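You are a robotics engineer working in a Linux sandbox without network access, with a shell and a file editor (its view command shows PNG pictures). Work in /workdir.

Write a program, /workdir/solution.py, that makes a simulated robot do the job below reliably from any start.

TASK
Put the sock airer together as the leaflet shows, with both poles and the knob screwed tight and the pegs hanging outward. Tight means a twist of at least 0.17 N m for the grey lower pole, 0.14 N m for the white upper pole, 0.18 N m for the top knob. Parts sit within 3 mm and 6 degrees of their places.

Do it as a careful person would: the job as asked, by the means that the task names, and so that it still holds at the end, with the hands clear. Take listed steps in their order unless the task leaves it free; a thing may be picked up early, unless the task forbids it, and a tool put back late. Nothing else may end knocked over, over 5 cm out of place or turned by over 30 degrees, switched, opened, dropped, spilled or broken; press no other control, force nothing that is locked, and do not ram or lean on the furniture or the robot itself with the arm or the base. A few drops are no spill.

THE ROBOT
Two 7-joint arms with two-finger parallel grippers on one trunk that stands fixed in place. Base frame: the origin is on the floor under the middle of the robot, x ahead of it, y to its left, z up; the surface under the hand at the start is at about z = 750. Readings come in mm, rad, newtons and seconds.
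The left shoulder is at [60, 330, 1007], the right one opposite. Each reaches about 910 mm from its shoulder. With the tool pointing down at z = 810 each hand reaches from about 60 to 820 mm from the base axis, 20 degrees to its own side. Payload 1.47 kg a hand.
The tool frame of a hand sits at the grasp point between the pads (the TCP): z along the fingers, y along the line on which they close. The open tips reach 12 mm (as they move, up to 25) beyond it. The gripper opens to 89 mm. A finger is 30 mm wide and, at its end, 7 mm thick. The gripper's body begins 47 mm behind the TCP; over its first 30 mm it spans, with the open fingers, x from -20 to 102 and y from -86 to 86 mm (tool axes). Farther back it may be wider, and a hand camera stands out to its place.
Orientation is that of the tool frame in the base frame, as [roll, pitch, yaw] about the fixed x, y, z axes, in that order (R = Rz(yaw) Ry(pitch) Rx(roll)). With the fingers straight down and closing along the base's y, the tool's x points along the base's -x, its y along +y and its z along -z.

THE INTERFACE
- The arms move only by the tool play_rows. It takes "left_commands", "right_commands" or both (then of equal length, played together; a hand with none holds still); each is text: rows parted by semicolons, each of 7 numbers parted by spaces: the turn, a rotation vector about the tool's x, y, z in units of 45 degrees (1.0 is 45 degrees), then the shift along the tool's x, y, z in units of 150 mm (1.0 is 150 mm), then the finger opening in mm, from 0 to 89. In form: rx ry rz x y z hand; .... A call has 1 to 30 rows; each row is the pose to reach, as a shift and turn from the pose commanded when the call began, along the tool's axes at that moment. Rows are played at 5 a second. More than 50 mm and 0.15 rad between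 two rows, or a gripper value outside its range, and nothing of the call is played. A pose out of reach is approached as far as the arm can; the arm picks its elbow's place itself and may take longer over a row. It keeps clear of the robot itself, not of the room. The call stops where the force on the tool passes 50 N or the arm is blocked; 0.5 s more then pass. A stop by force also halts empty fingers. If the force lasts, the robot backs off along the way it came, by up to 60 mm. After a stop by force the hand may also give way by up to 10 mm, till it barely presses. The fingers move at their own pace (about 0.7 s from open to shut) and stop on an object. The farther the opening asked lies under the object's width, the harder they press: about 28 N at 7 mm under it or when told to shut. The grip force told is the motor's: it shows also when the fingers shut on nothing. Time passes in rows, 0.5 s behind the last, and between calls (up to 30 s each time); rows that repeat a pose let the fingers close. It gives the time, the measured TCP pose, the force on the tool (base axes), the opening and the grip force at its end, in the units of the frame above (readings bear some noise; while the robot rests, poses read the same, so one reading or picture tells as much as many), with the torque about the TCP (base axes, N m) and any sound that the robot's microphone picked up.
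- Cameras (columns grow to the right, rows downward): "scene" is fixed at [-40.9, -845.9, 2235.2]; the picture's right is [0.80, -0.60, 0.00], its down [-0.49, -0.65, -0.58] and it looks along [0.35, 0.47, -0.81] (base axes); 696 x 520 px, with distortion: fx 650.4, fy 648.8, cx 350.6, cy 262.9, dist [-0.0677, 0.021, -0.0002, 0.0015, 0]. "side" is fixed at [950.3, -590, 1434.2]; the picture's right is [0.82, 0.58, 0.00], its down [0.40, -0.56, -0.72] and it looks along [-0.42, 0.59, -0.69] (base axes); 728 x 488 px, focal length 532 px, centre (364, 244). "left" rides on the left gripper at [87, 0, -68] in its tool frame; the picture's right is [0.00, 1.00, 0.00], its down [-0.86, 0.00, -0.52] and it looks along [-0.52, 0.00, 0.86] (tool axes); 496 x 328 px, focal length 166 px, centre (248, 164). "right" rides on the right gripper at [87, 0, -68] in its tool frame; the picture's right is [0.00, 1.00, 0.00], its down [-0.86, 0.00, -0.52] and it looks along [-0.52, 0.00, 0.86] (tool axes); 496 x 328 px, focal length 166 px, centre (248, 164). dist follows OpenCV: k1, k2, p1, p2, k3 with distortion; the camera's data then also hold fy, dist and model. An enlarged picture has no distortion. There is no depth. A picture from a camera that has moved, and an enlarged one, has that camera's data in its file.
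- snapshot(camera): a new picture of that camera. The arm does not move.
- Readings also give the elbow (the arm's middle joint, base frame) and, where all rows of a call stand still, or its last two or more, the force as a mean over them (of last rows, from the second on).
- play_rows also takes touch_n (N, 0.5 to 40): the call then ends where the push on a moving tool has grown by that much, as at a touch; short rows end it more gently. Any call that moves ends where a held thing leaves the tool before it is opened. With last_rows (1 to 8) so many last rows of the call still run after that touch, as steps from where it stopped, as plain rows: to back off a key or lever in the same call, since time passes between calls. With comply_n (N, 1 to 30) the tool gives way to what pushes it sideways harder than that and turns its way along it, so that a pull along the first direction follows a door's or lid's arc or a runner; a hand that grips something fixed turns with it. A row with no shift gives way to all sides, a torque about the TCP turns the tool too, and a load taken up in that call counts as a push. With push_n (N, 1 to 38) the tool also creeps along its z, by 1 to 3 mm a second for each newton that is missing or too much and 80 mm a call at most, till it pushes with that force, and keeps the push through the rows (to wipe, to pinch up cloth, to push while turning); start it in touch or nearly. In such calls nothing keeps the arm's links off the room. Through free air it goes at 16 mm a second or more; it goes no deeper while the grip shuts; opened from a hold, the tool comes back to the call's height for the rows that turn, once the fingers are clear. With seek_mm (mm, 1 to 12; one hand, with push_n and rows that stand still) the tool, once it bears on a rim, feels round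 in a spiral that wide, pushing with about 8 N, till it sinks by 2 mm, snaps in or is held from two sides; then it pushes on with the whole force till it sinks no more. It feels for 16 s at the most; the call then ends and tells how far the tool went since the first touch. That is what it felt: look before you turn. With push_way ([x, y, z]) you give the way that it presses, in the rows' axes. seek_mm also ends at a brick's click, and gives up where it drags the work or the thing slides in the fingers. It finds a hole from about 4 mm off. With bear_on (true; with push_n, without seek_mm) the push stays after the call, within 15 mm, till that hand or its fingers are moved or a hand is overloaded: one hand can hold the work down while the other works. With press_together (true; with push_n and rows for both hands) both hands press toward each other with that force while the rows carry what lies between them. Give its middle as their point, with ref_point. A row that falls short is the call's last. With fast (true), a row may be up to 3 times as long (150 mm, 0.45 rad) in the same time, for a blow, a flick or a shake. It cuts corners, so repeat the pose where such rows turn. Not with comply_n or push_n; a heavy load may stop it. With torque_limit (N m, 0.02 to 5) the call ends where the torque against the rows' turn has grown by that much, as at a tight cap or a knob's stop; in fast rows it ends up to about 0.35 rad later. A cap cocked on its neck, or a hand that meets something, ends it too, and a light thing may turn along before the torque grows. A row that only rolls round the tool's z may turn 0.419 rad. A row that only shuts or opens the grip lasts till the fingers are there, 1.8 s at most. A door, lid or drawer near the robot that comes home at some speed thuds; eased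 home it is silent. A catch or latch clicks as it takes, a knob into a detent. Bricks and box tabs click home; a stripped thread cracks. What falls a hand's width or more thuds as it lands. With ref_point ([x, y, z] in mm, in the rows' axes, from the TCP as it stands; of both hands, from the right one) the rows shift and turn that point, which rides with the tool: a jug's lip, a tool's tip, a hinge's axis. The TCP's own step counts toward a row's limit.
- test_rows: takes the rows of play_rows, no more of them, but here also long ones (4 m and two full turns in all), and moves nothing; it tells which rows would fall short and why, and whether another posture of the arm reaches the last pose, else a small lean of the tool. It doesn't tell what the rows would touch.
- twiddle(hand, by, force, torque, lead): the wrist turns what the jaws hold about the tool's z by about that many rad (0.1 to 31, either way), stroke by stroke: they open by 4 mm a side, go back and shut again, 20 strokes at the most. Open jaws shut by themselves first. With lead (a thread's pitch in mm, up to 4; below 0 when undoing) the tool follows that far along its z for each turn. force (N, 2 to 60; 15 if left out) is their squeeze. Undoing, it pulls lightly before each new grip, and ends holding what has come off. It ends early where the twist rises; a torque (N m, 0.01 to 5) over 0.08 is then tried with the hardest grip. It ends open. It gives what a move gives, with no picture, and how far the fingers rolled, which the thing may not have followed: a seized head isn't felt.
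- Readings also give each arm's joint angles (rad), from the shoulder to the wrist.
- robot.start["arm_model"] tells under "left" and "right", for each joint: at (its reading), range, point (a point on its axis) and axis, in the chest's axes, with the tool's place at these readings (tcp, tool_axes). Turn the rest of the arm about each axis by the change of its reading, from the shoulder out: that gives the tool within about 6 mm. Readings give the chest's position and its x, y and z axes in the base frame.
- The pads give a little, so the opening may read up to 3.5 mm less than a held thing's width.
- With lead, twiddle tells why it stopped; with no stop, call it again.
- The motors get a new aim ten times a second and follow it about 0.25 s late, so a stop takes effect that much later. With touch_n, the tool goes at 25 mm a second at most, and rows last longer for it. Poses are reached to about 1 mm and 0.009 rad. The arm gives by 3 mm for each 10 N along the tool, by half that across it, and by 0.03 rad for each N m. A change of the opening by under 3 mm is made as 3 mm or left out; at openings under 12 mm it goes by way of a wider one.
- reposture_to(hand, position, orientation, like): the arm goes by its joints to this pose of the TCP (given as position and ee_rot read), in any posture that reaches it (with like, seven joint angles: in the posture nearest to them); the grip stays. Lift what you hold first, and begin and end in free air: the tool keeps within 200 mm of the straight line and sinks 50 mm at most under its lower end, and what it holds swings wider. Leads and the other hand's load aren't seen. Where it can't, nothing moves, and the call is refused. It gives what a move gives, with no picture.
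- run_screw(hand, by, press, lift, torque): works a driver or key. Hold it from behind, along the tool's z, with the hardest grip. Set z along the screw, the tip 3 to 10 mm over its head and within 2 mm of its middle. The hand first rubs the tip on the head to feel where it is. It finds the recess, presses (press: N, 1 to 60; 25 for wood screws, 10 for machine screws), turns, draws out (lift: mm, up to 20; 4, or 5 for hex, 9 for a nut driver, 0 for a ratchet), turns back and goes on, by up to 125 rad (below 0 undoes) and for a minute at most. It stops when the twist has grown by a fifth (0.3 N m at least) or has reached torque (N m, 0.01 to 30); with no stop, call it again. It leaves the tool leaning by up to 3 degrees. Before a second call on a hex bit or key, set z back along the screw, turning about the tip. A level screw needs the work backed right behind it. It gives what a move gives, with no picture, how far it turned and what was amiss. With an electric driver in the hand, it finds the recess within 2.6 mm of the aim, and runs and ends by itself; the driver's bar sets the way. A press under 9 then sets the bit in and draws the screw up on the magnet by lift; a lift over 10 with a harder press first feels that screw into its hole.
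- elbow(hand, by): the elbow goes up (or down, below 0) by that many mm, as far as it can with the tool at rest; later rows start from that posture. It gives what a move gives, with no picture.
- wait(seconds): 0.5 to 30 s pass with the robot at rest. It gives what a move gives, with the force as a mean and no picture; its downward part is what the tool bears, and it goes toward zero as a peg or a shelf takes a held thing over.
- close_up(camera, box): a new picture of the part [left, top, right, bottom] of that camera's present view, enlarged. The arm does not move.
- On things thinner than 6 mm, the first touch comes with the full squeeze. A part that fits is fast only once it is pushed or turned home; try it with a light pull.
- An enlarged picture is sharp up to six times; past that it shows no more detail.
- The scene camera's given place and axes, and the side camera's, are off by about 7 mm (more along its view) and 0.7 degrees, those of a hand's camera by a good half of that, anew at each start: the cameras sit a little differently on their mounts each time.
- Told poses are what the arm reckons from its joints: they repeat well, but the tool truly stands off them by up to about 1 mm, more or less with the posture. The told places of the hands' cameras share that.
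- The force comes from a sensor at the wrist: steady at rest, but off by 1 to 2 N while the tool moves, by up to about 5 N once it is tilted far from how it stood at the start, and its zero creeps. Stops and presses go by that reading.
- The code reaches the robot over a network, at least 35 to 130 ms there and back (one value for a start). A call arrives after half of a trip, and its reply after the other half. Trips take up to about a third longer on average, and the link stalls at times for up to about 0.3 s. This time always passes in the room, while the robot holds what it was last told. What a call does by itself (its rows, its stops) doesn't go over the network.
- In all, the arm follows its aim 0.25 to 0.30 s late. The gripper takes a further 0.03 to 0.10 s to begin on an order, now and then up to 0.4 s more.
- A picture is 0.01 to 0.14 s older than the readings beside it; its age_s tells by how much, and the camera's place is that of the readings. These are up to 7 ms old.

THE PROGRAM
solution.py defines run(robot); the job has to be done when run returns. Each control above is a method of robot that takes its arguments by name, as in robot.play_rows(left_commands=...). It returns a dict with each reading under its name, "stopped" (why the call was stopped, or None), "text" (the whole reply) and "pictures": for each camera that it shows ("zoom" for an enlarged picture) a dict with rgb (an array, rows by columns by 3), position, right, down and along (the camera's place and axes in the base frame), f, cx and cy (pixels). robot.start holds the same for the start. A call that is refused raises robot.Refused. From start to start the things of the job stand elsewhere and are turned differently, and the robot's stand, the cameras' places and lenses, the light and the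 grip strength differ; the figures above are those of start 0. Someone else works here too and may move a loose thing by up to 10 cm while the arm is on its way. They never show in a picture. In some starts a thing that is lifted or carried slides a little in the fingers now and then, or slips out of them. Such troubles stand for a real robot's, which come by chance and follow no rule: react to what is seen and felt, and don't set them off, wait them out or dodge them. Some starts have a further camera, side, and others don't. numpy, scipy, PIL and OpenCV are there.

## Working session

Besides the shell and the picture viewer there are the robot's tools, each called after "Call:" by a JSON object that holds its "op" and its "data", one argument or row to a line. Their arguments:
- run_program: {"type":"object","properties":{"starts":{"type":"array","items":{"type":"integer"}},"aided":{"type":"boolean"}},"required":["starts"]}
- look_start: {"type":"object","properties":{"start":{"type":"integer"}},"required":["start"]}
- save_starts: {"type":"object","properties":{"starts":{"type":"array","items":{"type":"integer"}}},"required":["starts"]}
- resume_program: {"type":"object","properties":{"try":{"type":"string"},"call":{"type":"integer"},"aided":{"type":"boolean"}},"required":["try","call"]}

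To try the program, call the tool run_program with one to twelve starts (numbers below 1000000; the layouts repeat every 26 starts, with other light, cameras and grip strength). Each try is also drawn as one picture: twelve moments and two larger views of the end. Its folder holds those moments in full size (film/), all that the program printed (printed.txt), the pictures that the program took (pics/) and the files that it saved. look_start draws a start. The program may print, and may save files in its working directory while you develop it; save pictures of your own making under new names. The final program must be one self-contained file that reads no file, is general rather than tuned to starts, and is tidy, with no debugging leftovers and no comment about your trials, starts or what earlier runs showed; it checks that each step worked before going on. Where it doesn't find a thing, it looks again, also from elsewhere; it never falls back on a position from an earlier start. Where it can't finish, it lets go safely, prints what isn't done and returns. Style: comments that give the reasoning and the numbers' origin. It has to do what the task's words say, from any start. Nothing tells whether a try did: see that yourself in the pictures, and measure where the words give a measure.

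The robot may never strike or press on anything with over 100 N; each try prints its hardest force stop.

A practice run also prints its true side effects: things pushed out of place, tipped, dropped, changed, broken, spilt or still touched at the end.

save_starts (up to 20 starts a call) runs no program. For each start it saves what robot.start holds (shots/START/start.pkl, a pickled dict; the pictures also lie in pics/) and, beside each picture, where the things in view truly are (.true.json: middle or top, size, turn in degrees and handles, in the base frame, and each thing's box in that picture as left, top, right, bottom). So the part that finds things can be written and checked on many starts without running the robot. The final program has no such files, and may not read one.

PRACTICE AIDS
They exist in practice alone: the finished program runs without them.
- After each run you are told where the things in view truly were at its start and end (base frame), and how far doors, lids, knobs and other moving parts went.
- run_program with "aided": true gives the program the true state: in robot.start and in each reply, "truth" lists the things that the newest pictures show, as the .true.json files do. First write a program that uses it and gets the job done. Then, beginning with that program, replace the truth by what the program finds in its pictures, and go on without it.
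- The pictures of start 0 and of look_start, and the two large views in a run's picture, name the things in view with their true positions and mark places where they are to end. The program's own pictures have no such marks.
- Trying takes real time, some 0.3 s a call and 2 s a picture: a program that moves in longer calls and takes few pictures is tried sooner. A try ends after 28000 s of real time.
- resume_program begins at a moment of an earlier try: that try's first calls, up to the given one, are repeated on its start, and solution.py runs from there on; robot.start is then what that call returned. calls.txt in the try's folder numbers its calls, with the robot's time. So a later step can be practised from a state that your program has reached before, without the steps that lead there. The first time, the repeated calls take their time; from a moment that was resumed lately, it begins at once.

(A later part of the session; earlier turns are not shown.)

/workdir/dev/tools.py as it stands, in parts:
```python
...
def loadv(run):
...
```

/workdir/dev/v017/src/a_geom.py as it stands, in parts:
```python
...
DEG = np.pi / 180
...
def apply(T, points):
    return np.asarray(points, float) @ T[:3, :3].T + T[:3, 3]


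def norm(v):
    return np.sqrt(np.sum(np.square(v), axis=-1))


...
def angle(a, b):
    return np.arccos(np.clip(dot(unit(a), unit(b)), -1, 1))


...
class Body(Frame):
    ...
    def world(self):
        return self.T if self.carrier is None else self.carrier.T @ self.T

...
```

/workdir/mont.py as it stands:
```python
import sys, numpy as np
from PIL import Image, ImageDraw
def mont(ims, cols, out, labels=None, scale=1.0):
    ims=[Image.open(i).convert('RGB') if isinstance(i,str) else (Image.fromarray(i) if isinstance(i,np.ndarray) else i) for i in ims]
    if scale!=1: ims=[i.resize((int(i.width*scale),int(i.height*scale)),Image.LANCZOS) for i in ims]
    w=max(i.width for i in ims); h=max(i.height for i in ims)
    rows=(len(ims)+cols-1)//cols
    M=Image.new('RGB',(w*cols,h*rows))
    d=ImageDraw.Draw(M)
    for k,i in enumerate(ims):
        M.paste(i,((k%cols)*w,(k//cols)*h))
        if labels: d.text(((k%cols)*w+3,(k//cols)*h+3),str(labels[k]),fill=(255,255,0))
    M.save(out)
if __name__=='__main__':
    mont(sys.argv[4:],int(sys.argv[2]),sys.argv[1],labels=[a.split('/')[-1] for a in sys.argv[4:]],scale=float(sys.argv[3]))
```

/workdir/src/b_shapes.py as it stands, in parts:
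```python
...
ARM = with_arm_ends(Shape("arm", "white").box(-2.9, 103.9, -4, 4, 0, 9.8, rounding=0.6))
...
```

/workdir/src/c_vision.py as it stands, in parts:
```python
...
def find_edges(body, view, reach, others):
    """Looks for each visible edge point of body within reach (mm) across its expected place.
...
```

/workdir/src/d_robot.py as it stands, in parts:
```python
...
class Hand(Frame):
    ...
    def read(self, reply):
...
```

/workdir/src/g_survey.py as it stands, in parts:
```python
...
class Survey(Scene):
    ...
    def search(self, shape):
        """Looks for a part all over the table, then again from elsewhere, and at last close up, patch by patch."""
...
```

```bash
cd /workdir && grep -n "def loadv" -A22 dev/tools.py; cat > dev/lineups.py <<'E'
"""geometry of the peg line-ups in real runs"""
exec(open('/workdir/dev/tools.py').read())
import re
def nums(s): return np.array([float(x) for x in re.findall(r'-?\d+\.?\d*(?:e-?\d+)?',s)])
out=[]
for f in sorted(glob.glob('/workdir/runs/01[678]_start*/log.txt')):
    L=open(f).read().split('\n'); run=f.split('/')[3]; V=None; kind=None
    for i,l in enumerate(L):
        if '] FIT' in l: kind=l.split('FIT ')[1].split()[1]
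        if '] lined up' in l and kind=='peg': last=(int(re.search(r' p(\d+)\]',l).group(1)),int(l.split('lined up')[1].split()[0]),nums(l.split('base')[1]))
        if '] proud [' in l and kind=='peg':
            V=V or loadv(run); p,n,base=last; a=nums(l.split('proud')[1]); vs=[V[k]() for k in range(p-n,p)]
            held=vs[-1].state[-1]; arm=min((b for b in vs[-1].state if b.shape is ARM),key=lambda b:norm(apply(b.world,98*X)-held.world[:3,3])); post=apply(arm.world,(98,0,20))
            vis=[]
            for v in vs:
                r=find_edges(arm,v,.7,[held,v.other]); vis.append(0 if r is None else int((norm(r[0]-post)<20).sum()))
            S=[v.eye-post for v,c in zip(vs,vis) if c>12]; sp=max([0]+[min(angle(x,y),np.pi-angle(x,y)) for x in S for y in S])/DEG
            F=[nums(m.split(' F ')[1])[2] for m in L[i-2:i] if "'touch_n': 3" in m]
            out.append((round(float(sp)),run,p,vis,float(a[2]),F and float(F[0]),base[1:7].tolist()))
for o in sorted(out)[:22]: print(*o)
print(len(out),np.percentile([o[0] for o in out],[10,25,50,75]))
E
python dev/lineups.py
```

```text
81:def loadv(run):
82-    out=[]; st={}; M={}
83-    with open((run if run[0]=='/' else f'/workdir/runs/{run}')+'/views.pkl','rb') as f:
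84-        while True:
85-            try: d=pickle.load(f)
86-            except Exception: break
87-            def mk(d=d):
88-                s=st.setdefault((d['sid'],d['station'][:3,3].round(-1).tobytes()),Frame(d['station'])); v=View({**d['pic'],'rgb':cv2.imdecode(d['jpg'],1)},s,M.setdefault((d['side'],d['mount'].tobytes()),Frame(d['mount'])),d['gains'],[Body(gripper(round(d['w']),False),np.eye(4),s)])
89-                v.state=[Body(SHAPES[n],T) for n,T,q in d['state'] if n in SHAPES]; v.other=Body(gripper(round(d['other'][1])),d['other'][0]); v.d=d; return v
90-            out.append(mk)
91-    return out
92-
93-def camera_of(picture):
94-    axes = Rotation.from_matrix(np.column_stack([picture[key] for key in ("right", "down", "along")]))
95-    return pose(picture["position"], axes.as_matrix())
0 016_start14 235 [0] -0.77 0.0 [-0.0, -0.08, 0.05, 0.3, -0.4, 0.1]
0 016_start15 190 [0, 45, 45] 6.01 0.7 [0.61, -0.07, 0.16, -0.3, -2.0, -3.3]
0 016_start15 206 [1, 45, 45] -1.17 -1.5 [0.42, -0.01, 0.09, -0.6, -0.3, -0.3]
0 016_start16 228 [0] -0.33 -0.4 [-0.0, -0.02, 0.09, 0.9, -0.7, 0.0]
0 017_start44 162 [0, 55, 55] -1.07 -0.4 [-0.03, -0.03, -0.07, 0.5, -0.0, -0.1]
0 017_start45 240 [0, 48, 48] -0.7 1.7 [0.13, -0.04, 0.0, -0.0, -0.1, 0.2]
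0 017_start48 222 [0, 53, 53] -1.31 0.1 [0.19, 0.01, -0.07, 0.2, -0.2, 0.1]
0 018_start2 227 [0, 57, 57] 11.41 1.2 [0.41, -0.04, 0.29, 0.0, -0.8, -1.2]
0 018_start2 231 [0, 61, 61] -2.27 2.8 [0.93, -0.06, 0.63, 0.1, -0.9, -1.3]
0 018_start2 248 [0, 49, 49] -2.2 2.5 [1.54, -0.1, 1.16, 0.2, -0.9, -1.7]
0 018_start5 230 [31, 4, 4] 11.17 0.2 [-0.04, 0.04, -0.09, -0.8, -0.1, -0.2]
12 016_start16 199 [11, 61, 61] -1.56 -0.4 [-0.18, 0.11, -0.04, -0.3, -0.0, -0.1]
12 017_start44 212 [0, 61, 58] -0.6 -0.3 [0.15, 0.02, 0.14, -0.1, -0.1, -0.4]
27 017_start137 191 [0, 53, 61] -0.99 -0.2 [0.17, -0.02, -0.15, -0.0, -0.3, -0.0]
28 016_start17 233 [0, 53, 68] -0.32 0.9 [0.09, -0.03, 0.02, -0.3, -0.2, 0.0]
28 017_start45 228 [0, 60, 48] -1.29 1.7 [0.02, -0.03, -0.02, -0.6, -0.1, 0.1]
29 016_start14 207 [0, 46, 52] -1.06 -0.4 [-0.01, -0.07, -0.13, 0.3, -0.1, -0.0]
29 016_start14 257 [0, 68, 53] -0.48 0.2 [0.01, -0.08, -0.1, -0.6, -0.1, 0.2]
29 018_start2 262 [12, 58, 48] -1.43 0.4 [0.81, 0.08, 0.93, -0.3, 0.0, -0.7]
32 017_start138 195 [33, 63, 63] -0.85 0.1 [-0.05, -0.01, 0.02, -0.3, 0.1, 0.2]
43 018_start38 281 [0, 52, 61] -0.82 0.1 [0.23, -0.06, -0.12, -0.6, -0.2, 0.2]
44 017_start47 223 [45, 62, 62] -0.38 1.3 [0.24, -0.04, -0.06, -0.6, 0.1, 0.2]
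143 [28.  51.5 73.  85. ]
```

```bash
cd /workdir && f() { grep "CHAOS\|TROUBLE\|Not done\|found \|SET DOWN\|DRAG\|no grasp" runs/018_start$1/log.txt | awk '/CHAOS/{f=1} f' | sed -E 's/ +/ /g; s/^\[([0-9]+) [0-9]+ [0-9]+ (p[0-9]+)\]/\1 \2/' | grep -v "held thing left the tool$" | cut -c1-135; }; echo 14; f 14 | awk '$1>1000' | grep -v found | head -24; for s in 0 1 4 46; do echo "=== $s"; f $s | head -16; done
```

```text
14
1043 p233 TROUBLE the fingers met something at the arm
1062 p239 no grasp <arm [ 562.3 -189.9 778.6] tilt0.8 yaw-76.0 q0.97> 182 0
1062 p239 no grasp <arm [ 599.6 -220.5 777.7] tilt0.1 yaw-90.1 q0.92> 158 0
1062 p239 TROUBLE there is no getting at the arm
1088 p248 no grasp <arm [ 562.3 -190. 778.4] tilt0.5 yaw-76.0 q0.96> 182 0
1088 p248 no grasp <arm [ 599.5 -220.5 777.8] tilt0.1 yaw-89.9 q0.93> 162 0
1088 p248 TROUBLE there is no getting at the arm
1117 p257 no grasp <arm [ 562.1 -189.8 778.1] tilt0.1 yaw-76.0 q0.95> 180 0
1117 p257 no grasp <arm [ 599.4 -220.3 777.9] tilt0.2 yaw-90.0 q0.93> 162 0
1117 p257 TROUBLE there is no getting at the arm
1153 p269 no grasp <arm [ 562.2 -189.9 778.3] tilt0.0 yaw-76.0 q0.97> 180 0
1153 p269 no grasp <arm [ 599.4 -220.2 778. ] tilt0.2 yaw-90.0 q0.95> 162 0
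1153 p269 TROUBLE there is no getting at the arm
1222 p285 TROUBLE the arm has shifted in the fingers
1268 p295 TROUBLE the arm is not to be seen in its place
=== 0
344 p84 CHAOS drop <hub [535.5 128.7 941.1] tilt0.2 yaw-6.3 q0.96>
357 p87 found <hub [534.8 125.6 750.2] tilt0.3 yaw-8.8 q0.94> | true [ 0.2 0.4 -0.2] 51.00 0
417 p96 CHAOS drop <arm [486.8 -67.7 938.7] tilt0.3 yaw-63.0 q0.89>
429 p99 found <arm [501. -81.7 755. ] tilt86.6 yaw58.5 q0.77> | true [-0.3 0.4 -1.2] 59.00 90
439 p102 found <arm [501. -81.3 754.2] tilt89.6 yaw58.6 q0.90> | true [-0.2 -0.1 -0.1] 59.00 90
448 p103 TROUBLE the fingers shut to 0.0 mm at the arm
458 p106 found <arm [494.7 -76.6 760.5] tilt95.8 yaw52.6 q0.73> | true [ 0. -0.4 -3.5] 53.00 90
475 p109 found <arm [494.3 -77.1 754.7] tilt87.6 yaw52.5 q0.84> | true [ 0.2 0.1 -0.8] 53.00 90
475 p109 no grasp <arm [494.3 -77.1 754.7] tilt87.6 yaw52.5 q0.84> 852 0
520 p118 no grasp <arm [494.3 -77.1 754.7] tilt87.6 yaw52.5 q0.84> 852 0
573 p127 no grasp <arm [494.3 -77.1 754.7] tilt87.6 yaw52.5 q0.84> 852 0
618 p136 no grasp <arm [494.3 -77.1 754.7] tilt87.6 yaw52.5 q0.84> 852 0
672 p145 no grasp <arm [494.3 -77.1 754.7] tilt87.6 yaw52.5 q0.84> 852 0
688 p147 CHAOS drop <arm [ 703.2 -118.6 889.9] tilt0.4 yaw-89.8 q0.91>
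700 p150 no grasp <arm [494.3 -77.1 754.7] tilt87.6 yaw52.5 q0.84> 852 0
700 p150 DRAG right <arm [494.3 -77.1 754.7] tilt87.6 yaw52.5 q0.84> [39. -0.01 -0. ] T([486.41 -85.48 784.17] [-104. -104. -16.1]) Tru
=== 1
248 p65 CHAOS drop <grey pole [650.9 67.3 814.3] tilt0.2 yaw-8.0 q0.91>
262 p68 found <grey pole [649.9 66.8 750. ] tilt0.1 yaw0.0 q0.95>
334 p79 CHAOS drop <white pole [606.4 151.1 819.2] tilt0.5 yaw-2.0 q0.89>
368 p85 refused [ 207.72 -5.5 1003.27] [ 1.47 -0.36 0.08 2.18 0.01 2.13 0.04] [ 0.76 0.19 0.02 1.86 0.52 1.92 -0.48] it found no way th
376 p86 TROUBLE the white pole is not where it was
391 p90 SET DOWN left white pole T([486.16 451.22 846.12] [176.3 -30.9 9.4])
397 p90 TROUBLE how the white pole sits in the fingers is not to be seen
=== 4
186 p55 CHAOS drop <dish [ 467.1 73.1 1001.2] tilt13.6 yaw-22.5 q0.90>
199 p58 found <dish [453.3 65.5 754.9] tilt5.0 yaw1.1 q0.66> | true [-1.1 0.3 0.1] 58.00 5
214 p61 found <dish [452.5 65.8 754.7] tilt4.8 yaw-0.3 q0.90> | true [-0.5 0. 0.3] 58.00 5
357 p84 CHAOS drop <white pole [594.3 106.3 826.4] tilt0.2 yaw-3.8 q0.92>
363 p85 TROUBLE the left hand was stopped on its way: stopped (left hand): the held thing left the tool; the commanded pose is now the 
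381 p94 found <white pole [592.6 105.1 758. ] tilt0.2 yaw0.0 q0.85>
683 p148 CHAOS drop <arm [ 664.8 -178.8 909.8] tilt0.3 yaw-125.4 q0.86>
696 p151 found <arm [ 638.8 -130.2 754.9] tilt87.1 yaw-135.9 q0.81> | true [ 0.8 0.9 -0.7] -136.00 90
706 p154 found <arm [ 639.4 -130.1 754.3] tilt89.2 yaw-135.8 q0.94> | true [ 0.2 0.8 -0.5] -136.00 90
787 p168 CHAOS drop <arm [ 667.2 -154.9 934.7] tilt0.6 yaw-109.9 q0.88>
798 p171 found <arm [595.2 -47.7 757.6] tilt111.1 yaw-101.0 q0.77> | true [ 0.3 -0.1 -4.5] -102.00 90
808 p174 found <arm [595.6 -47.9 754.1] tilt90.8 yaw-102.0 q0.87> | true [ 0.5 -0. -0.2] -102.00 90
819 p176 SET DOWN right arm T([ 487. -418.14 789.34] [127.3 127.3 0. ])
825 p176 TROUBLE the arm cannot be fitted as it is held
854 p188 found <arm [ 488.7 -340.1 797.3] tilt145.7 yaw-91.7 q0.60> | true [-2.1 -0.9 18.1] -92.00 90
902 p209 found <arm [ 485.6 -340.6 799.9] tilt95.3 yaw-93.3 q0.69> | true [ 0.9 -0.1 2.3] -92.00 90
=== 46
297 p78 CHAOS drop <white pole [675.3 58.5 843.5] tilt0.2 yaw0.0 q0.90>
367 p108 found <white pole [675.9 58.2 750. ] tilt0.2 yaw-0.1 q0.86>
441 p119 CHAOS drop <hub [638.4 154.8 888.9] tilt3.7 yaw-7.4 q0.91>
459 p122 found <hub [637.6 154.1 758.2] tilt0.3 yaw-7.7 q0.93> | true [-0.6 0.8 -0.2] 112.00 0
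718 p167 CHAOS drop <arm [ 758.9 -186.7 911. ] tilt0.7 yaw-124.4 q0.92>
730 p170 found <arm [ 729.5 -176.7 754.1] tilt90.2 yaw-165.4 q0.89> | true [ 0.2 1.1 -0.2] -165.00 90
741 p173 found <arm [ 729.6 -176.3 754.2] tilt90.9 yaw-165.4 q0.78> | true [ 0.1 0.7 -0.2] -165.00 90
741 p173 no grasp <arm [ 729.6 -176.3 754.2] tilt90.9 yaw-165.4 q0.78> 386 0
786 p182 no grasp <arm [ 729.6 -176.3 754.2] tilt90.9 yaw-165.4 q0.78> 386 0
786 p182 TROUBLE there is no getting at the arm
796 p185 found <arm [ 729.7 -176.6 754.7] tilt94.1 yaw-165.5 q0.83> | true [ 0.1 1. -0.9] -165.00 90
807 p188 found <arm [ 729.5 -176.6 754.5] tilt88.9 yaw-165.5 q0.81> | true [ 0.2 1. -0.6] -165.00 90
807 p188 no grasp <arm [ 729.5 -176.6 754.5] tilt88.9 yaw-165.5 q0.81> 372 0
807 p188 TROUBLE there is no getting at the arm
821 p191 found <arm [ 729.6 -176.7 754.1] tilt89.6 yaw-165.5 q0.85> | true [ 0.1 1.1 -0.3] -165.00 90
829 p194 found <arm [ 729.4 -176.2 754.1] tilt89.6 yaw-165.4 q0.80> | true [ 0.3 0.6 -0.2] -165.00 90
```

```bash
cd /workdir && diff -rq src dev/v017/src | head -3; N=36 W=200 ./rng 018_start1 330 398 | cut -c1-200; N=14 W=200 ./rng 018_start1 332 342 all; echo; N=12 W=200 ./rng 018_start4 817 826 all
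```

```text
Files src/b_shapes.py and dev/v017/src/b_shapes.py differ
Files src/c_vision.py and dev/v017/src/c_vision.py differ
Files src/d_robot.py and dev/v017/src/d_robot.py differ
333 p79 held 0.89 1 T([-0.18 0.2 -0.03] [-0. 0.7 0.])
333 p79 FIT left white pole [0. 0. 90.] T([470.42 -19.19 917.93] [170.4 -57.7 0.1])
334 p79 CHAOS drop <white pole [606.4 151.1 819.2] tilt0.5 yaw-2.0 q0.89>
336 p79 TROUBLE the left hand was stopped on its way: the held thing left the tool
342 p81 held 0.66 1 T([-7.83 0.25 0.53] [-0.6 7.7 0.])
342 p81 FIT left white pole [0. 0. 90.] T([467.6 -19.36 917.68] [-169.4 57.5 -12.1])
353 p84 airer True T([471.08 -19.58 749.7] [0. -0. 2.6]) 0 [0.92, 0.9, 0.84]
368 p85 refused [207.72 -5.5 1003.27] [1.47 -0.36 0.08 2.18 0.01 2.13 0.04] [0.76 0.19 0.02 1.86 0.52 1.92 -0.48] it found no way there; nothing moved
375 p86 airer True T([471. -19.9 749.69] [0. 0. 2.6]) 0 [0.94, 0.91, 0.85]
376 p86 TROUBLE the white pole is not where it was
391 p90 held 0.50 3 T([-0.61 -2.6 -0.28] [-0.9 0.9 0.])
391 p90 SET DOWN left white pole T([486.16 451.22 846.12] [176.3 -30.9 9.4])
397 p90 LOST <white pole [490.3 451.1 791.1] tilt0.2 yaw-0.1 q0.50>
397 p90 TROUBLE how the white pole sits in the fingers is not to be seen
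332 p78 . l wait {'seconds': 0.5} [619.6 180.9 881.7] e [0. 0.5 0.1] F [0.2 0.1 -0.8] M [-0.03 0.03 0.02] w 21.60 28.00
333 p79 held 0.89 1 T([-0.18 0.2 -0.03] [-0. 0.7 0.])
333 p79 FIT left white pole [0. 0. 90.] T([470.42 -19.19 917.93] [170.4 -57.7 0.1])
334 p79 . l repo [606.6 151.3 897.5] e [-0.6 0.8 -0.9] F [0.1 0.4 -0.9] M [-0.05 0.02 0.03] w 21.60 28.20
334 p79 CHAOS drop <white pole [606.4 151.1 819.2] tilt0.5 yaw-2.0 q0.89>
335 p79 . l play [606.5 150.7 898.5] e [-0.7 0.2 0.1] F [0.2 0.2 -0.2] M [-0.04 0.03 0.03] w 35.60 0.10
336 p79 . l play [606.9 150.5 898.6] e [-0.3 0. 0.2] F [0.2 0. -0.2] M [-0.05 -0.01 0.03] w 7.60 28.00
336 p79 TROUBLE the left hand was stopped on its way: the held thing left the tool
337 p79 . l play [606.9 150.5 898.6] e [-0.3 0. 0.2] F [0.1 0.1 -0.1] M [-0.05 0. 0.03] w 7.60 27.90
338 p79 . l wait {'seconds': 0.5} [606.9 150.5 898.6] e [-0.3 0. 0.2] F [0.1 0.1 -0.1] M [-0.04 0. 0.03] w 7.60 27.60
340 p80 . l repo [439.5 40.2 1091.3] e [-0.5 0.2 0.6] F [0.2 0.1 -0.4] M [-0.04 0.04 0.03] w 7.60 28.10
341 p80 . l wait {'seconds': 0.5} [439.8 40.2 1090.8] e [-0.2 0.2 0.1] F [0.4 0.2 -0.6] M [-0.05 0.06 0.03] w 7.60 28.00
342 p81 held 0.66 1 T([-7.83 0.25 0.53] [-0.6 7.7 0.])
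342 p81 FIT left white pole [0. 0. 90.] T([467.6 -19.36 917.68] [-169.4 57.5 -12.1])

817 p175 . r play [589.6 -126.4 823.] e [-0.2 -0.9 -0.5] F [0.2 0. -0.3] M [-0.01 0.06 0.] w 10.20 23.10
818 p175 . r wait {'seconds': 0.5} [589.8 -126.3 823.3] e [-0. -0.8 -0.2] F [0.2 0.2 -0.2] M [-0.04 0.04 0.] w 10.20 22.90
819 p176 held 0.79 1 T([0.17 -2.96 0.32] [-11.7 -0. 0.1])
819 p176 SET DOWN right arm T([487. -418.14 789.34] [127.3 127.3 0.])
820 p176 . r repo [489.1 -442.4 884.3] e [0.6 0.7 -0.] F [0.3 0.4 0.4] M [-0.07 0.05 0.] w 10.20 22.60
821 p176 . r repo [487.3 -419.1 834.9] e [0.3 -1. 0.6] F [0.5 0.3 0.1] M [-0.06 0.08 0.01] w 10.20 22.80
822 p176 . r play {'touch_n': 4} [487.3 -419.2 833.1] e [0. 0. 0.] F [0.6 0.3 -0.1] M [-0.06 0.11 0.01] w 10.20 23.30 stopped in row 3 (right hand): TOUCH
823 p176 . r play [487.4 -419.1 833.1] e [0.1 0.1 0.] F [0.7 0.4 0.] M [-0.07 0.13 0.01] w 18.20 0.10
824 p176 . r play [487.4 -419.1 833.1] e [0. 0. 0.] F [0.8 0.4 0.] M [-0.07 0.12 0.01] w 34.60 0.10
825 p176 . r play [486.7 -417.6 877.4] e [-0.9 1.6 -0.7] F [0.7 0.2 0.4] M [-0.02 0.11 0.] w 34.60 0.20
825 p176 LOST <arm [482.3 -341.8 810.2] tilt90.2 yaw-90.3 q0.79>
825 p176 TROUBLE the arm cannot be fitted as it is held
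```

```bash
cd /workdir && cat dev/chaos.py dev/ed.py; sed -n 1,78p src/b_shapes.py; sed -n 108,123p src/b_shapes.py
```

```text
# practice only: lets go of parts on their way, to exercise the recovery
import time as _time
_T0=_time.time(); _CR=np.random.default_rng(); _DUE={}
_pick=Job.pick
def _cpick(self,hand,body,*a):
    _pick(self,hand,body,*a)
    key=(body.shape.name,len(self.fitted))
    if key not in _DUE: _DUE[key]=0; _DUE[body]=_CR.random()<{ARM:.25,PEG:.15}.get(body.shape,.17)
Job.pick=_cpick
_swing=Hand.swing_to
def _cswing(self,q):
    if _time.time()-_T0>6600 and not _DUE.get('over'): _DUE['over']=1; raise Impasse('practice time is up')
    b=self.held
    if b and _DUE.get(b) and apart(self.T,self.chain.forward(q)[0])[0]>100:
        for _ in range(9):
            mid=self.q+(q-self.q)*_CR.uniform(.1,.8); p=apply(self.chain.forward(mid)[0]@b.T,b.shape.middle)
            if norm((p-_SCENE.airer.T[:3,3])[:2])>125 and _SCENE.edge_distance(p)>70:
                _DUE[b]=False; _swing(self,mid); note('CHAOS drop',b); self.fingers(min(89,self.width+14)); self.fingers(0)
                return 'the held thing left the tool'
    return _swing(self,q)
Hand.swing_to=_cswing
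def sub(f,a,b,n=1):
    f='/workdir/'+f if '/' in f else __import__('glob').glob(f'/workdir/src/{f}_*.py')[0]
    s=open(f).read(); assert a in s,(f,a); open(f,'w').write(s.replace(a,b,n))
def func(f,name,new):
    """replace the def/class `name` by new text"""
    import re,glob
    f=glob.glob(f'/workdir/src/{f}_*.py')[0]; s=open(f).read()
    m=re.search(r'^( *)(def|class) %s\b.*\n((\1 +.*\n)|\n(?=\n*\1 +\S))*'%name,s,re.M); assert m,name
    open(f,'w').write(s[:m.start()]+new.lstrip('\n')+s[m.end():])
# ----------------------------------------------------------------------------------------
# The things. Their sizes were measured on enlarged pictures; a part's z is up as it is fitted.
# ----------------------------------------------------------------------------------------
TABLE_Z = 750.0
TABLE_CORNER = np.array([-200, -240])           # its front right one, from the rack
BOARD_THICK = 8.0
ACROSS = pose(R=np.column_stack([Y, Z, X]))     # for outlines drawn in y and z
SIXTHS = [turn(Z * k * 60 * DEG) for k in range(6)]


def with_stud(shape, z0, z1):
    """An M8 stud with a chamfered end."""
    shape.prism(circle(8)[:, :2] * 4.1, z0, z1 - 1, edges=False).ring(2.95, z1, 1)
    shape.tubes.append((4.09, z0 + 1, z1 - 2))
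    return shape.done()


def make_foot():
    s = Shape("foot", "dark", 3).prism(circle(24)[:, :2] * 74, 0, 13.5, edges=False)
    s.prism(circle(12)[:, :2] * 55, 13, 16, edges=False)
    return with_stud(s.ring(74.85, 0, -1, 1, 2.9).ring(74.85, 13.6, 1, 1, 1.8), 16, 34)


def make_dish():
    s = Shape("dish", "blue", 3).prism(circle(24)[:, :2] * 56, 0, 3, edges=False)
    for k in range(18):
        s.prism([(54, 0), (55.5, 0), (59.8, 18), (58, 18)], -10, 10, turn(Z * k * 20 * DEG) @ ACROSS, edges=False)
    return s.ring(56.3, 0, -1).ring(61.1, 18, 1).ring(58, 18, 1, -1).ring(4.4, 4, 1, -1).done()


def make_hub():
    s = Shape("hub", "teal").prism(circle(24)[:, :2] * 40, 0, 28, edges=False).ring(40, 0, -1).ring(4.4, 28, 1, -1)
    s.tubes.append((40, 0, 16))
    a = np.linspace(9, 51, 12) * DEG
    for T in SIXTHS:
        out, side, way = T[:3, 0], T[:3, 1], apply(T, np.column_stack([np.cos(a), np.sin(a), 0 * a]))
        s.edge(way * 40 + 28 * Z, cross(Z, way), Z, way).line(*apply(T, [(12.1, -4, 28), (12.1, 4, 28)]), Z, out)
        for k in (-1, 1):
            s.line(*apply(T, [(13, 4.3 * k, 28), (39, 4.3 * k, 28)]), Z, -k * side)
    return s.done()


def with_arm_ends(s):
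    """Adds an arm's hook and post. x runs outward from the hook's middle; z is 0 on the bar's underside."""
    return s.box(-2.9, 3, -4, 4, -18, 0, rounding=0.6).box(95.1, 100.9, -2.9, 2.9, 9.8, 24.8, rounding=0.6).join()


def make_peg():
    """The origin is in the square socket's lower mouth; the clip is on the +x side."""
    s = Shape("peg", "orange", 1.5).box(-6.5, 6.5, -6.5, 6.5, 0, 15.9, rounding=0.6)
    s.box(6.5, 13, -3.8, 3.8, 5.5, 11.9, rounding=0.6)
    jaw = [(2.7, -41.3), (4.2, -39.3), (4.95, -15)]
    s.prism(jaw + [(-y, z) for y, z in jaw[::-1]], 12, 21.9, ACROSS, 0.4)
    for k in (1, -1):
        s.prism([(0.3 * k, -15), (4.95 * k, -15), (8.4 * k, 17.85), (5.85 * k, 17.85)][::k], 12, 21.9, ACROSS, 0.4)
    s.join()
    for (z, up), (u, v) in itertools.product(((0, -Z), (15.9, Z)), ((X, Y), (Y, X), (-X, Y), (-Y, X))):
        s.line(3.55 * u - 3 * v + z * Z, 3.55 * u + 3 * v + z * Z, up, -u)
    return s.done()


def make_rack():
    """The origin is under the middle of the six arms, which lie 50 mm apart and point along -y."""
    s = Shape("rack", "wood", 4).box(-160, 160, -184, 66, 0, 8).box(-145, 145, -125, -113, 8, 54.5)
    s.box(-145, 145, 28.5, 38.5, 8, 28).box(-145, 145, -29, -19, 8, 28)
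    for x in range(-125, 126, 50):
        s.box(x - 3, x + 3, -122, -116, 54.5, 69, edges=False)
        for k in (-1, 1):
            s.box(x + 5 * k, x + 11 * k, 28.5, 38.5, 28, 34, edges=False)
    return s.join()


def tip_of(opening):
    """How far the fingertips reach beyond the TCP: they swing on 55 mm links, 12 mm open, 25 at most."""
    return np.sqrt(55.0 ** 2 - (opening / 2 - 9) ** 2) - 29.9


@functools.cache
FOOT, DISH, HUB, PEG, RACK = make_foot(), make_dish(), make_hub(), make_peg(), make_rack()
ARM = with_arm_ends(Shape("arm", "white").box(-2.9, 103.9, -4, 4, 0, 9.8, rounding=0.6))
ARM_ENDS = with_arm_ends(Shape("arm's ends", "white"))
LOWER = with_stud(Shape("grey pole", "dark").drum(12.05, 0, 70, 0.7), 70, 83)
UPPER = with_stud(Shape("white pole", "white").drum(10.9, 0, 64, 0.7), 64, 122)
DISC = Shape("lock disc", "white").drum(34, 0, 4).drum(14, 4, 16).join().ring(4.4, 16, 1, -1).done()
KNOB = Shape("knob", "teal").drum(15.7, 0, 20, 0.7).ring(4.4, 0, -1, -1).done()      # twelve-sided, taken as round
BOARD = Shape("board", "wood", 5).box(-160, 160, -125, 125, 0, BOARD_THICK).done()
LEAFLET = Shape("leaflet", "white", 6).box(2, 299, -210, 210, -1, 1, T=turn(-60 * DEG * Y)).done()     # A3, on a stand
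# Room to keep out of: the trolley behind the board and the laundry behind the rack, from their middles.
TROLLEY = Shape("trolley", step=20).box(150, 600, 130, 520, 0, 800, edges=False).done()
UNSURVEYED = Shape("parts not yet found", step=20).box(330, 900, -600, 600, 0, 130, edges=False).done()
LAUNDRY = (Shape("laundry", step=20).box(230, 600, -700, -170, 0, 30, edges=False)
           .box(90, 600, -700, -270, 0, 30, edges=False).box(240, 600, -700, -290, 0, 110, edges=False).done())
```

```bash
cd /workdir && N=60 W=200 ./rng 018_start6 875 1030 | grep "PICK\|held\|hover"; N=60 W=200 ./rng 018_start11 1056 1135 | grep "PICK\|held\|hover\|proud\|lined"; ./sv 018_start11 243 247 251
```

```text
875 p177 PICK left <knob [578.5 199.7 773.2] tilt87.3 yaw26.2 q0.80> w 30.40 cost 1 False T([587.94 186.24 788.49] [144.3 -90.2 -4.3]) 54
879 p178 hover 0.64 [0.19 0.37 0.19]
886 p179 held 0.82 1 T([-0.26 0.4 0.34] [0. -0.1 -0.1])
891 p179 TROUBLE the knob cannot be fitted as it is held
934 p191 PICK left <knob [516.9 458.8 765.2] tilt87.6 yaw-0.4 q0.74> w 30.40 cost 1 False T([519.29 442.45 780.42] [-123.9 -122.6 13.1]) 54
938 p192 hover 0.65 [0.3 0.09 0.06]
954 p196 held 0.88 3 T([0.04 0.52 -0.88] [2.6 -1. -0.])
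959 p196 TROUBLE the knob cannot be fitted as it is held
978 p202 PICK left <knob [494.2 437.8 765.1] tilt85.3 yaw179.3 q0.87> w 30.40 cost 1 False T([496.87 453.55 781.02] [-120.4 -119.8 5.]) 54
982 p203 hover 0.85 [0.03 0.35 0.24]
989 p204 held 0.84 1 T([0.6 0.59 0.33] [0.2 -0.2 -0.1])
994 p204 TROUBLE the knob cannot be fitted as it is held
1011 p210 PICK left <knob [494.3 440.3 765.2] tilt86.5 yaw178.2 q0.82> w 30.40 cost 1 False T([497.26 456.24 780.74] [-122.2 -119.1 6.1]) 54
1015 p211 hover 0.83 [-0.58 0.07 -0.09]
1022 p212 held 0.82 1 T([0.62 0.53 0.84] [-0.1 -2. -0.3])
1027 p212 TROUBLE the knob cannot be fitted as it is held
1058 p243 TROUBLE the left hand was stopped on its way: the held thing left the tool
1071 p246 PICK left <knob [609.3 162.8 758.1] tilt0.4 yaw0.0 q0.90> w 30.40 cost 0 True T([609.38 163.03 787.88] [176.9 -31.1 -0.1]) 54
1078 p247 hover 0.75 [-0.13 0.17 0.1]
1094 p250 PICK left <knob [607.3 159.7 758.1] tilt0.4 yaw0.0 q0.84> w 30.40 cost 0 True T([607.1 159.59 787.9] [-179.9 -0. -0.7]) 54
1098 p251 hover 0.76 [-0.17 0.46 0.17]
1105 p252 held 0.85 1 T([-0.29 1.05 0.91] [0.2 -0.2 -0.2])
1125 p255 lined up 3 0.83 T([1.75 0.08 -0.28] [-0.9 0.2 180.]) base 0.73 T([0.05 -0.08 -0.33] [0. 0.1 -0.]) 749.86
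1132 p255 proud [-0.1 -0.16 13.33] [0.1 -1.7 0.2]
1133 p255 proud after seek [-0.1 1.64 13.33]
```

View /workdir/pics/a.png

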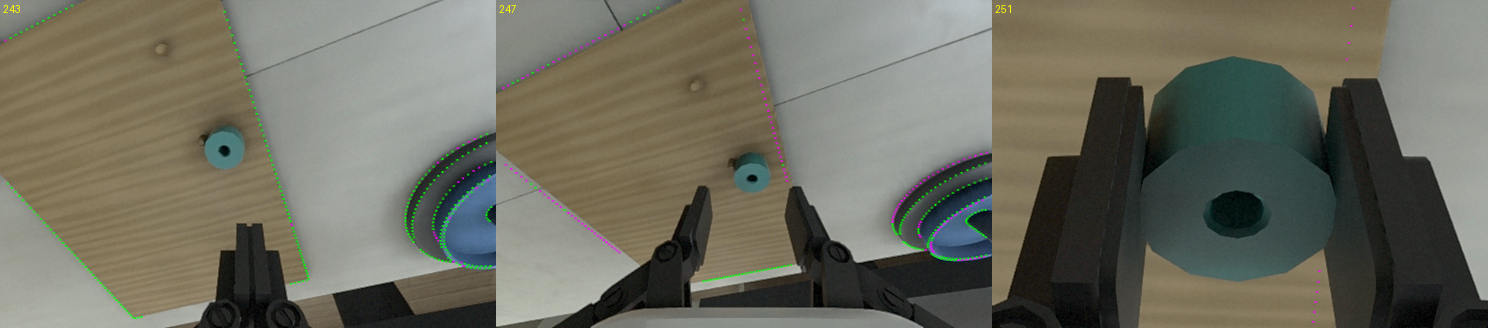

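```bash
cd /workdir && sed -n 1,112p src/c_vision.py
```

```text
# ----------------------------------------------------------------------------------------
# Measuring: the shapes' edges are fitted to the edges in pictures.
# ----------------------------------------------------------------------------------------
STATION_SLACK = (7e-4, 0.4)     # rad and mm by which a hand stands off its told pose
PART_RADIUS = 70                # mm: the loose parts are smaller, the foot and the fixtures larger


def tint_of(rgb, tint):
    """How much white-balanced colours are like a part of that tint, and unlike what it lies on."""
    r, g, b = (rgb[..., i] + 4.0 for i in range(3))
    if tint == "orange":        # gloss pales a peg to the saturation of wood, but it stays redder
        return ramp(1 - g / r - np.clip(0.5 - 0.46 * b / r, 0.16, 0.33), -0.02, 0.015) * ramp(r, 20, 30)
    if tint == "teal":
        return ramp(1 - r / g, 0.22, 0.40) * ramp(g / b, 0.75, 0.88) * ramp(g, 14, 24)
    if tint == "blue":
        return ramp(1 - r / b, 0.28, 0.42) * ramp(b / g, 1.15, 1.30) * ramp(b, 20, 32)
    if tint == "warm":
        return ramp(1 - b / r, 0.22, 0.34) * ramp(1 - g / r, 0.1, 0.17) * ramp(r, 20, 30)
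    if tint == "wood":
        return ramp(1 - b / r, 0.15, 0.35)
    return 0.8 * (np.log(b) if tint == "white" else -np.log(r))


class View:
    """A picture, with the pose of the hand (station) and of the camera on that hand (mount)."""

    def __init__(self, picture, station, mount, gains=1.0, own=()):
        self.rgb, self.gains = picture["rgb"], np.float32(gains)
        self.f, self.centre = picture["f"], np.array([picture["cx"], picture["cy"]]) - 0.5
        self.size = np.array(self.rgb.shape[1::-1])
        self.station, self.mount, self.own = station, mount, list(own)
        self.smooth = cv2.GaussianBlur(self.rgb.astype(np.float32), (0, 0), 0.9) * self.gains
        self.tint = functools.cache(lambda tint: tint_of(self.smooth, tint).astype(np.float32))
        self.clear = functools.cache(lambda others: 1 - self.cover([*self.own, *others], 1))

    @property
    def camera(self):
        return self.station.T @ self.mount.T

    @property
    def eye(self):
        return self.camera[:3, 3]

    def project(self, points):
        c = apply(inv(self.camera), points)
        return self.centre + self.f * c[..., :2] / np.maximum(c[..., 2:], 1.0)

    def inside(self, pixels, border=2):
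        return ((pixels > border) & (pixels < self.size - 1 - border)).all(-1)

    def ray(self, pixels):
        xy = (np.asarray(pixels, float) - self.centre) / self.f
        return unit(np.concatenate([xy, np.ones_like(xy[..., :1])], -1)) @ self.camera[:3, :3].T

    def on_level(self, pixels, z):
        way = self.ray(pixels)
        return self.eye + way * (z - self.eye[2]) / np.minimum(way[..., 2:], -1e-3)

    def cover(self, bodies, grow=0):
        """A mask of the pixels that the bodies take up."""
        mask = np.zeros(self.rgb.shape[:2], np.uint8)
        for body in bodies:
            for corners, _, _ in body.shape.blocks:
                points = apply(body.world, corners)
                if apply(inv(self.camera), points)[:, 2].min() > 5:
                    cv2.fillConvexPoly(mask, cv2.convexHull(np.int32(self.project(points) * 4)), 1, shift=2)
        return cv2.dilate(mask, np.ones((2 * grow + 1,) * 2, np.uint8)).astype(np.float32)

    def mask(self, tint, others):
        """Where a part of that tint shows. Off the boards, a warm patch is a peg unless it is wide: the floor."""
        if tint != "orange":
            return self.tint(tint)
        wood = self.cover([body for body in others if body.shape.tint == "wood"], 2 + int(self.f / 200))
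        n = int(22 * self.f / max(self.eye[2] - TABLE_Z, 150))
        floor = cv2.dilate(cv2.erode(self.tint("warm") * (1 - wood) * (1 - self.tint(tint)), np.ones((n, n))),
                           np.ones((2 * n, 2 * n)))
        return np.maximum(self.tint(tint), self.tint("warm") * (1 - wood) * (floor < 0.3))

    def hidden(self, points, others=()):
        eye, hidden = self.eye, np.zeros(len(points), bool)
        for body in [*self.own, *others]:
            hidden |= body.hides(eye, points)
        return hidden

    def behind(self, points, others):
        """As hidden, for very many points: by way of a coarse picture of distances."""
        grid = np.stack(np.meshgrid(*(np.arange(0, n, 4) for n in self.size)), -1)
        eye, ends = self.eye, self.eye + 2000 * self.ray(grid.reshape(-1, 2))
        depth = 2000 * np.min([body.entry(eye, ends) for body in [*self.own, *others]], 0).reshape(grid.shape[:2])
        return norm(points - eye) > sample(depth, self.project(points) / 4) + 3


def sample(image, pixels):
    flat = np.resize(pixels.astype(np.float32), (pixels.size // 512 + 1, 256, 2))
    values = cv2.remap(image, flat, None, cv2.INTER_LINEAR, borderMode=cv2.BORDER_REPLICATE)
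    return values.reshape(-1, *image.shape[2:])[:pixels.size // 2].reshape(pixels.shape[:-1] + image.shape[2:])


def lattice(low, high, step):
    return np.stack(np.meshgrid(*(np.arange(a, b + 1e-6, step) for a, b in zip(low, high)), indexing="ij"), -1)


def best_views(views, points):
    """Of each station's views, the sharpest that shows most of the points."""
    best = {}
    for view in sorted(views, key=lambda v: (min(0.8, v.inside(v.project(points)).mean()), v.f)):
        if view.inside(view.project(points.mean(0))):
            best[view.station] = view
    return list(best.values())


def find_edges(body, view, reach, others):
```

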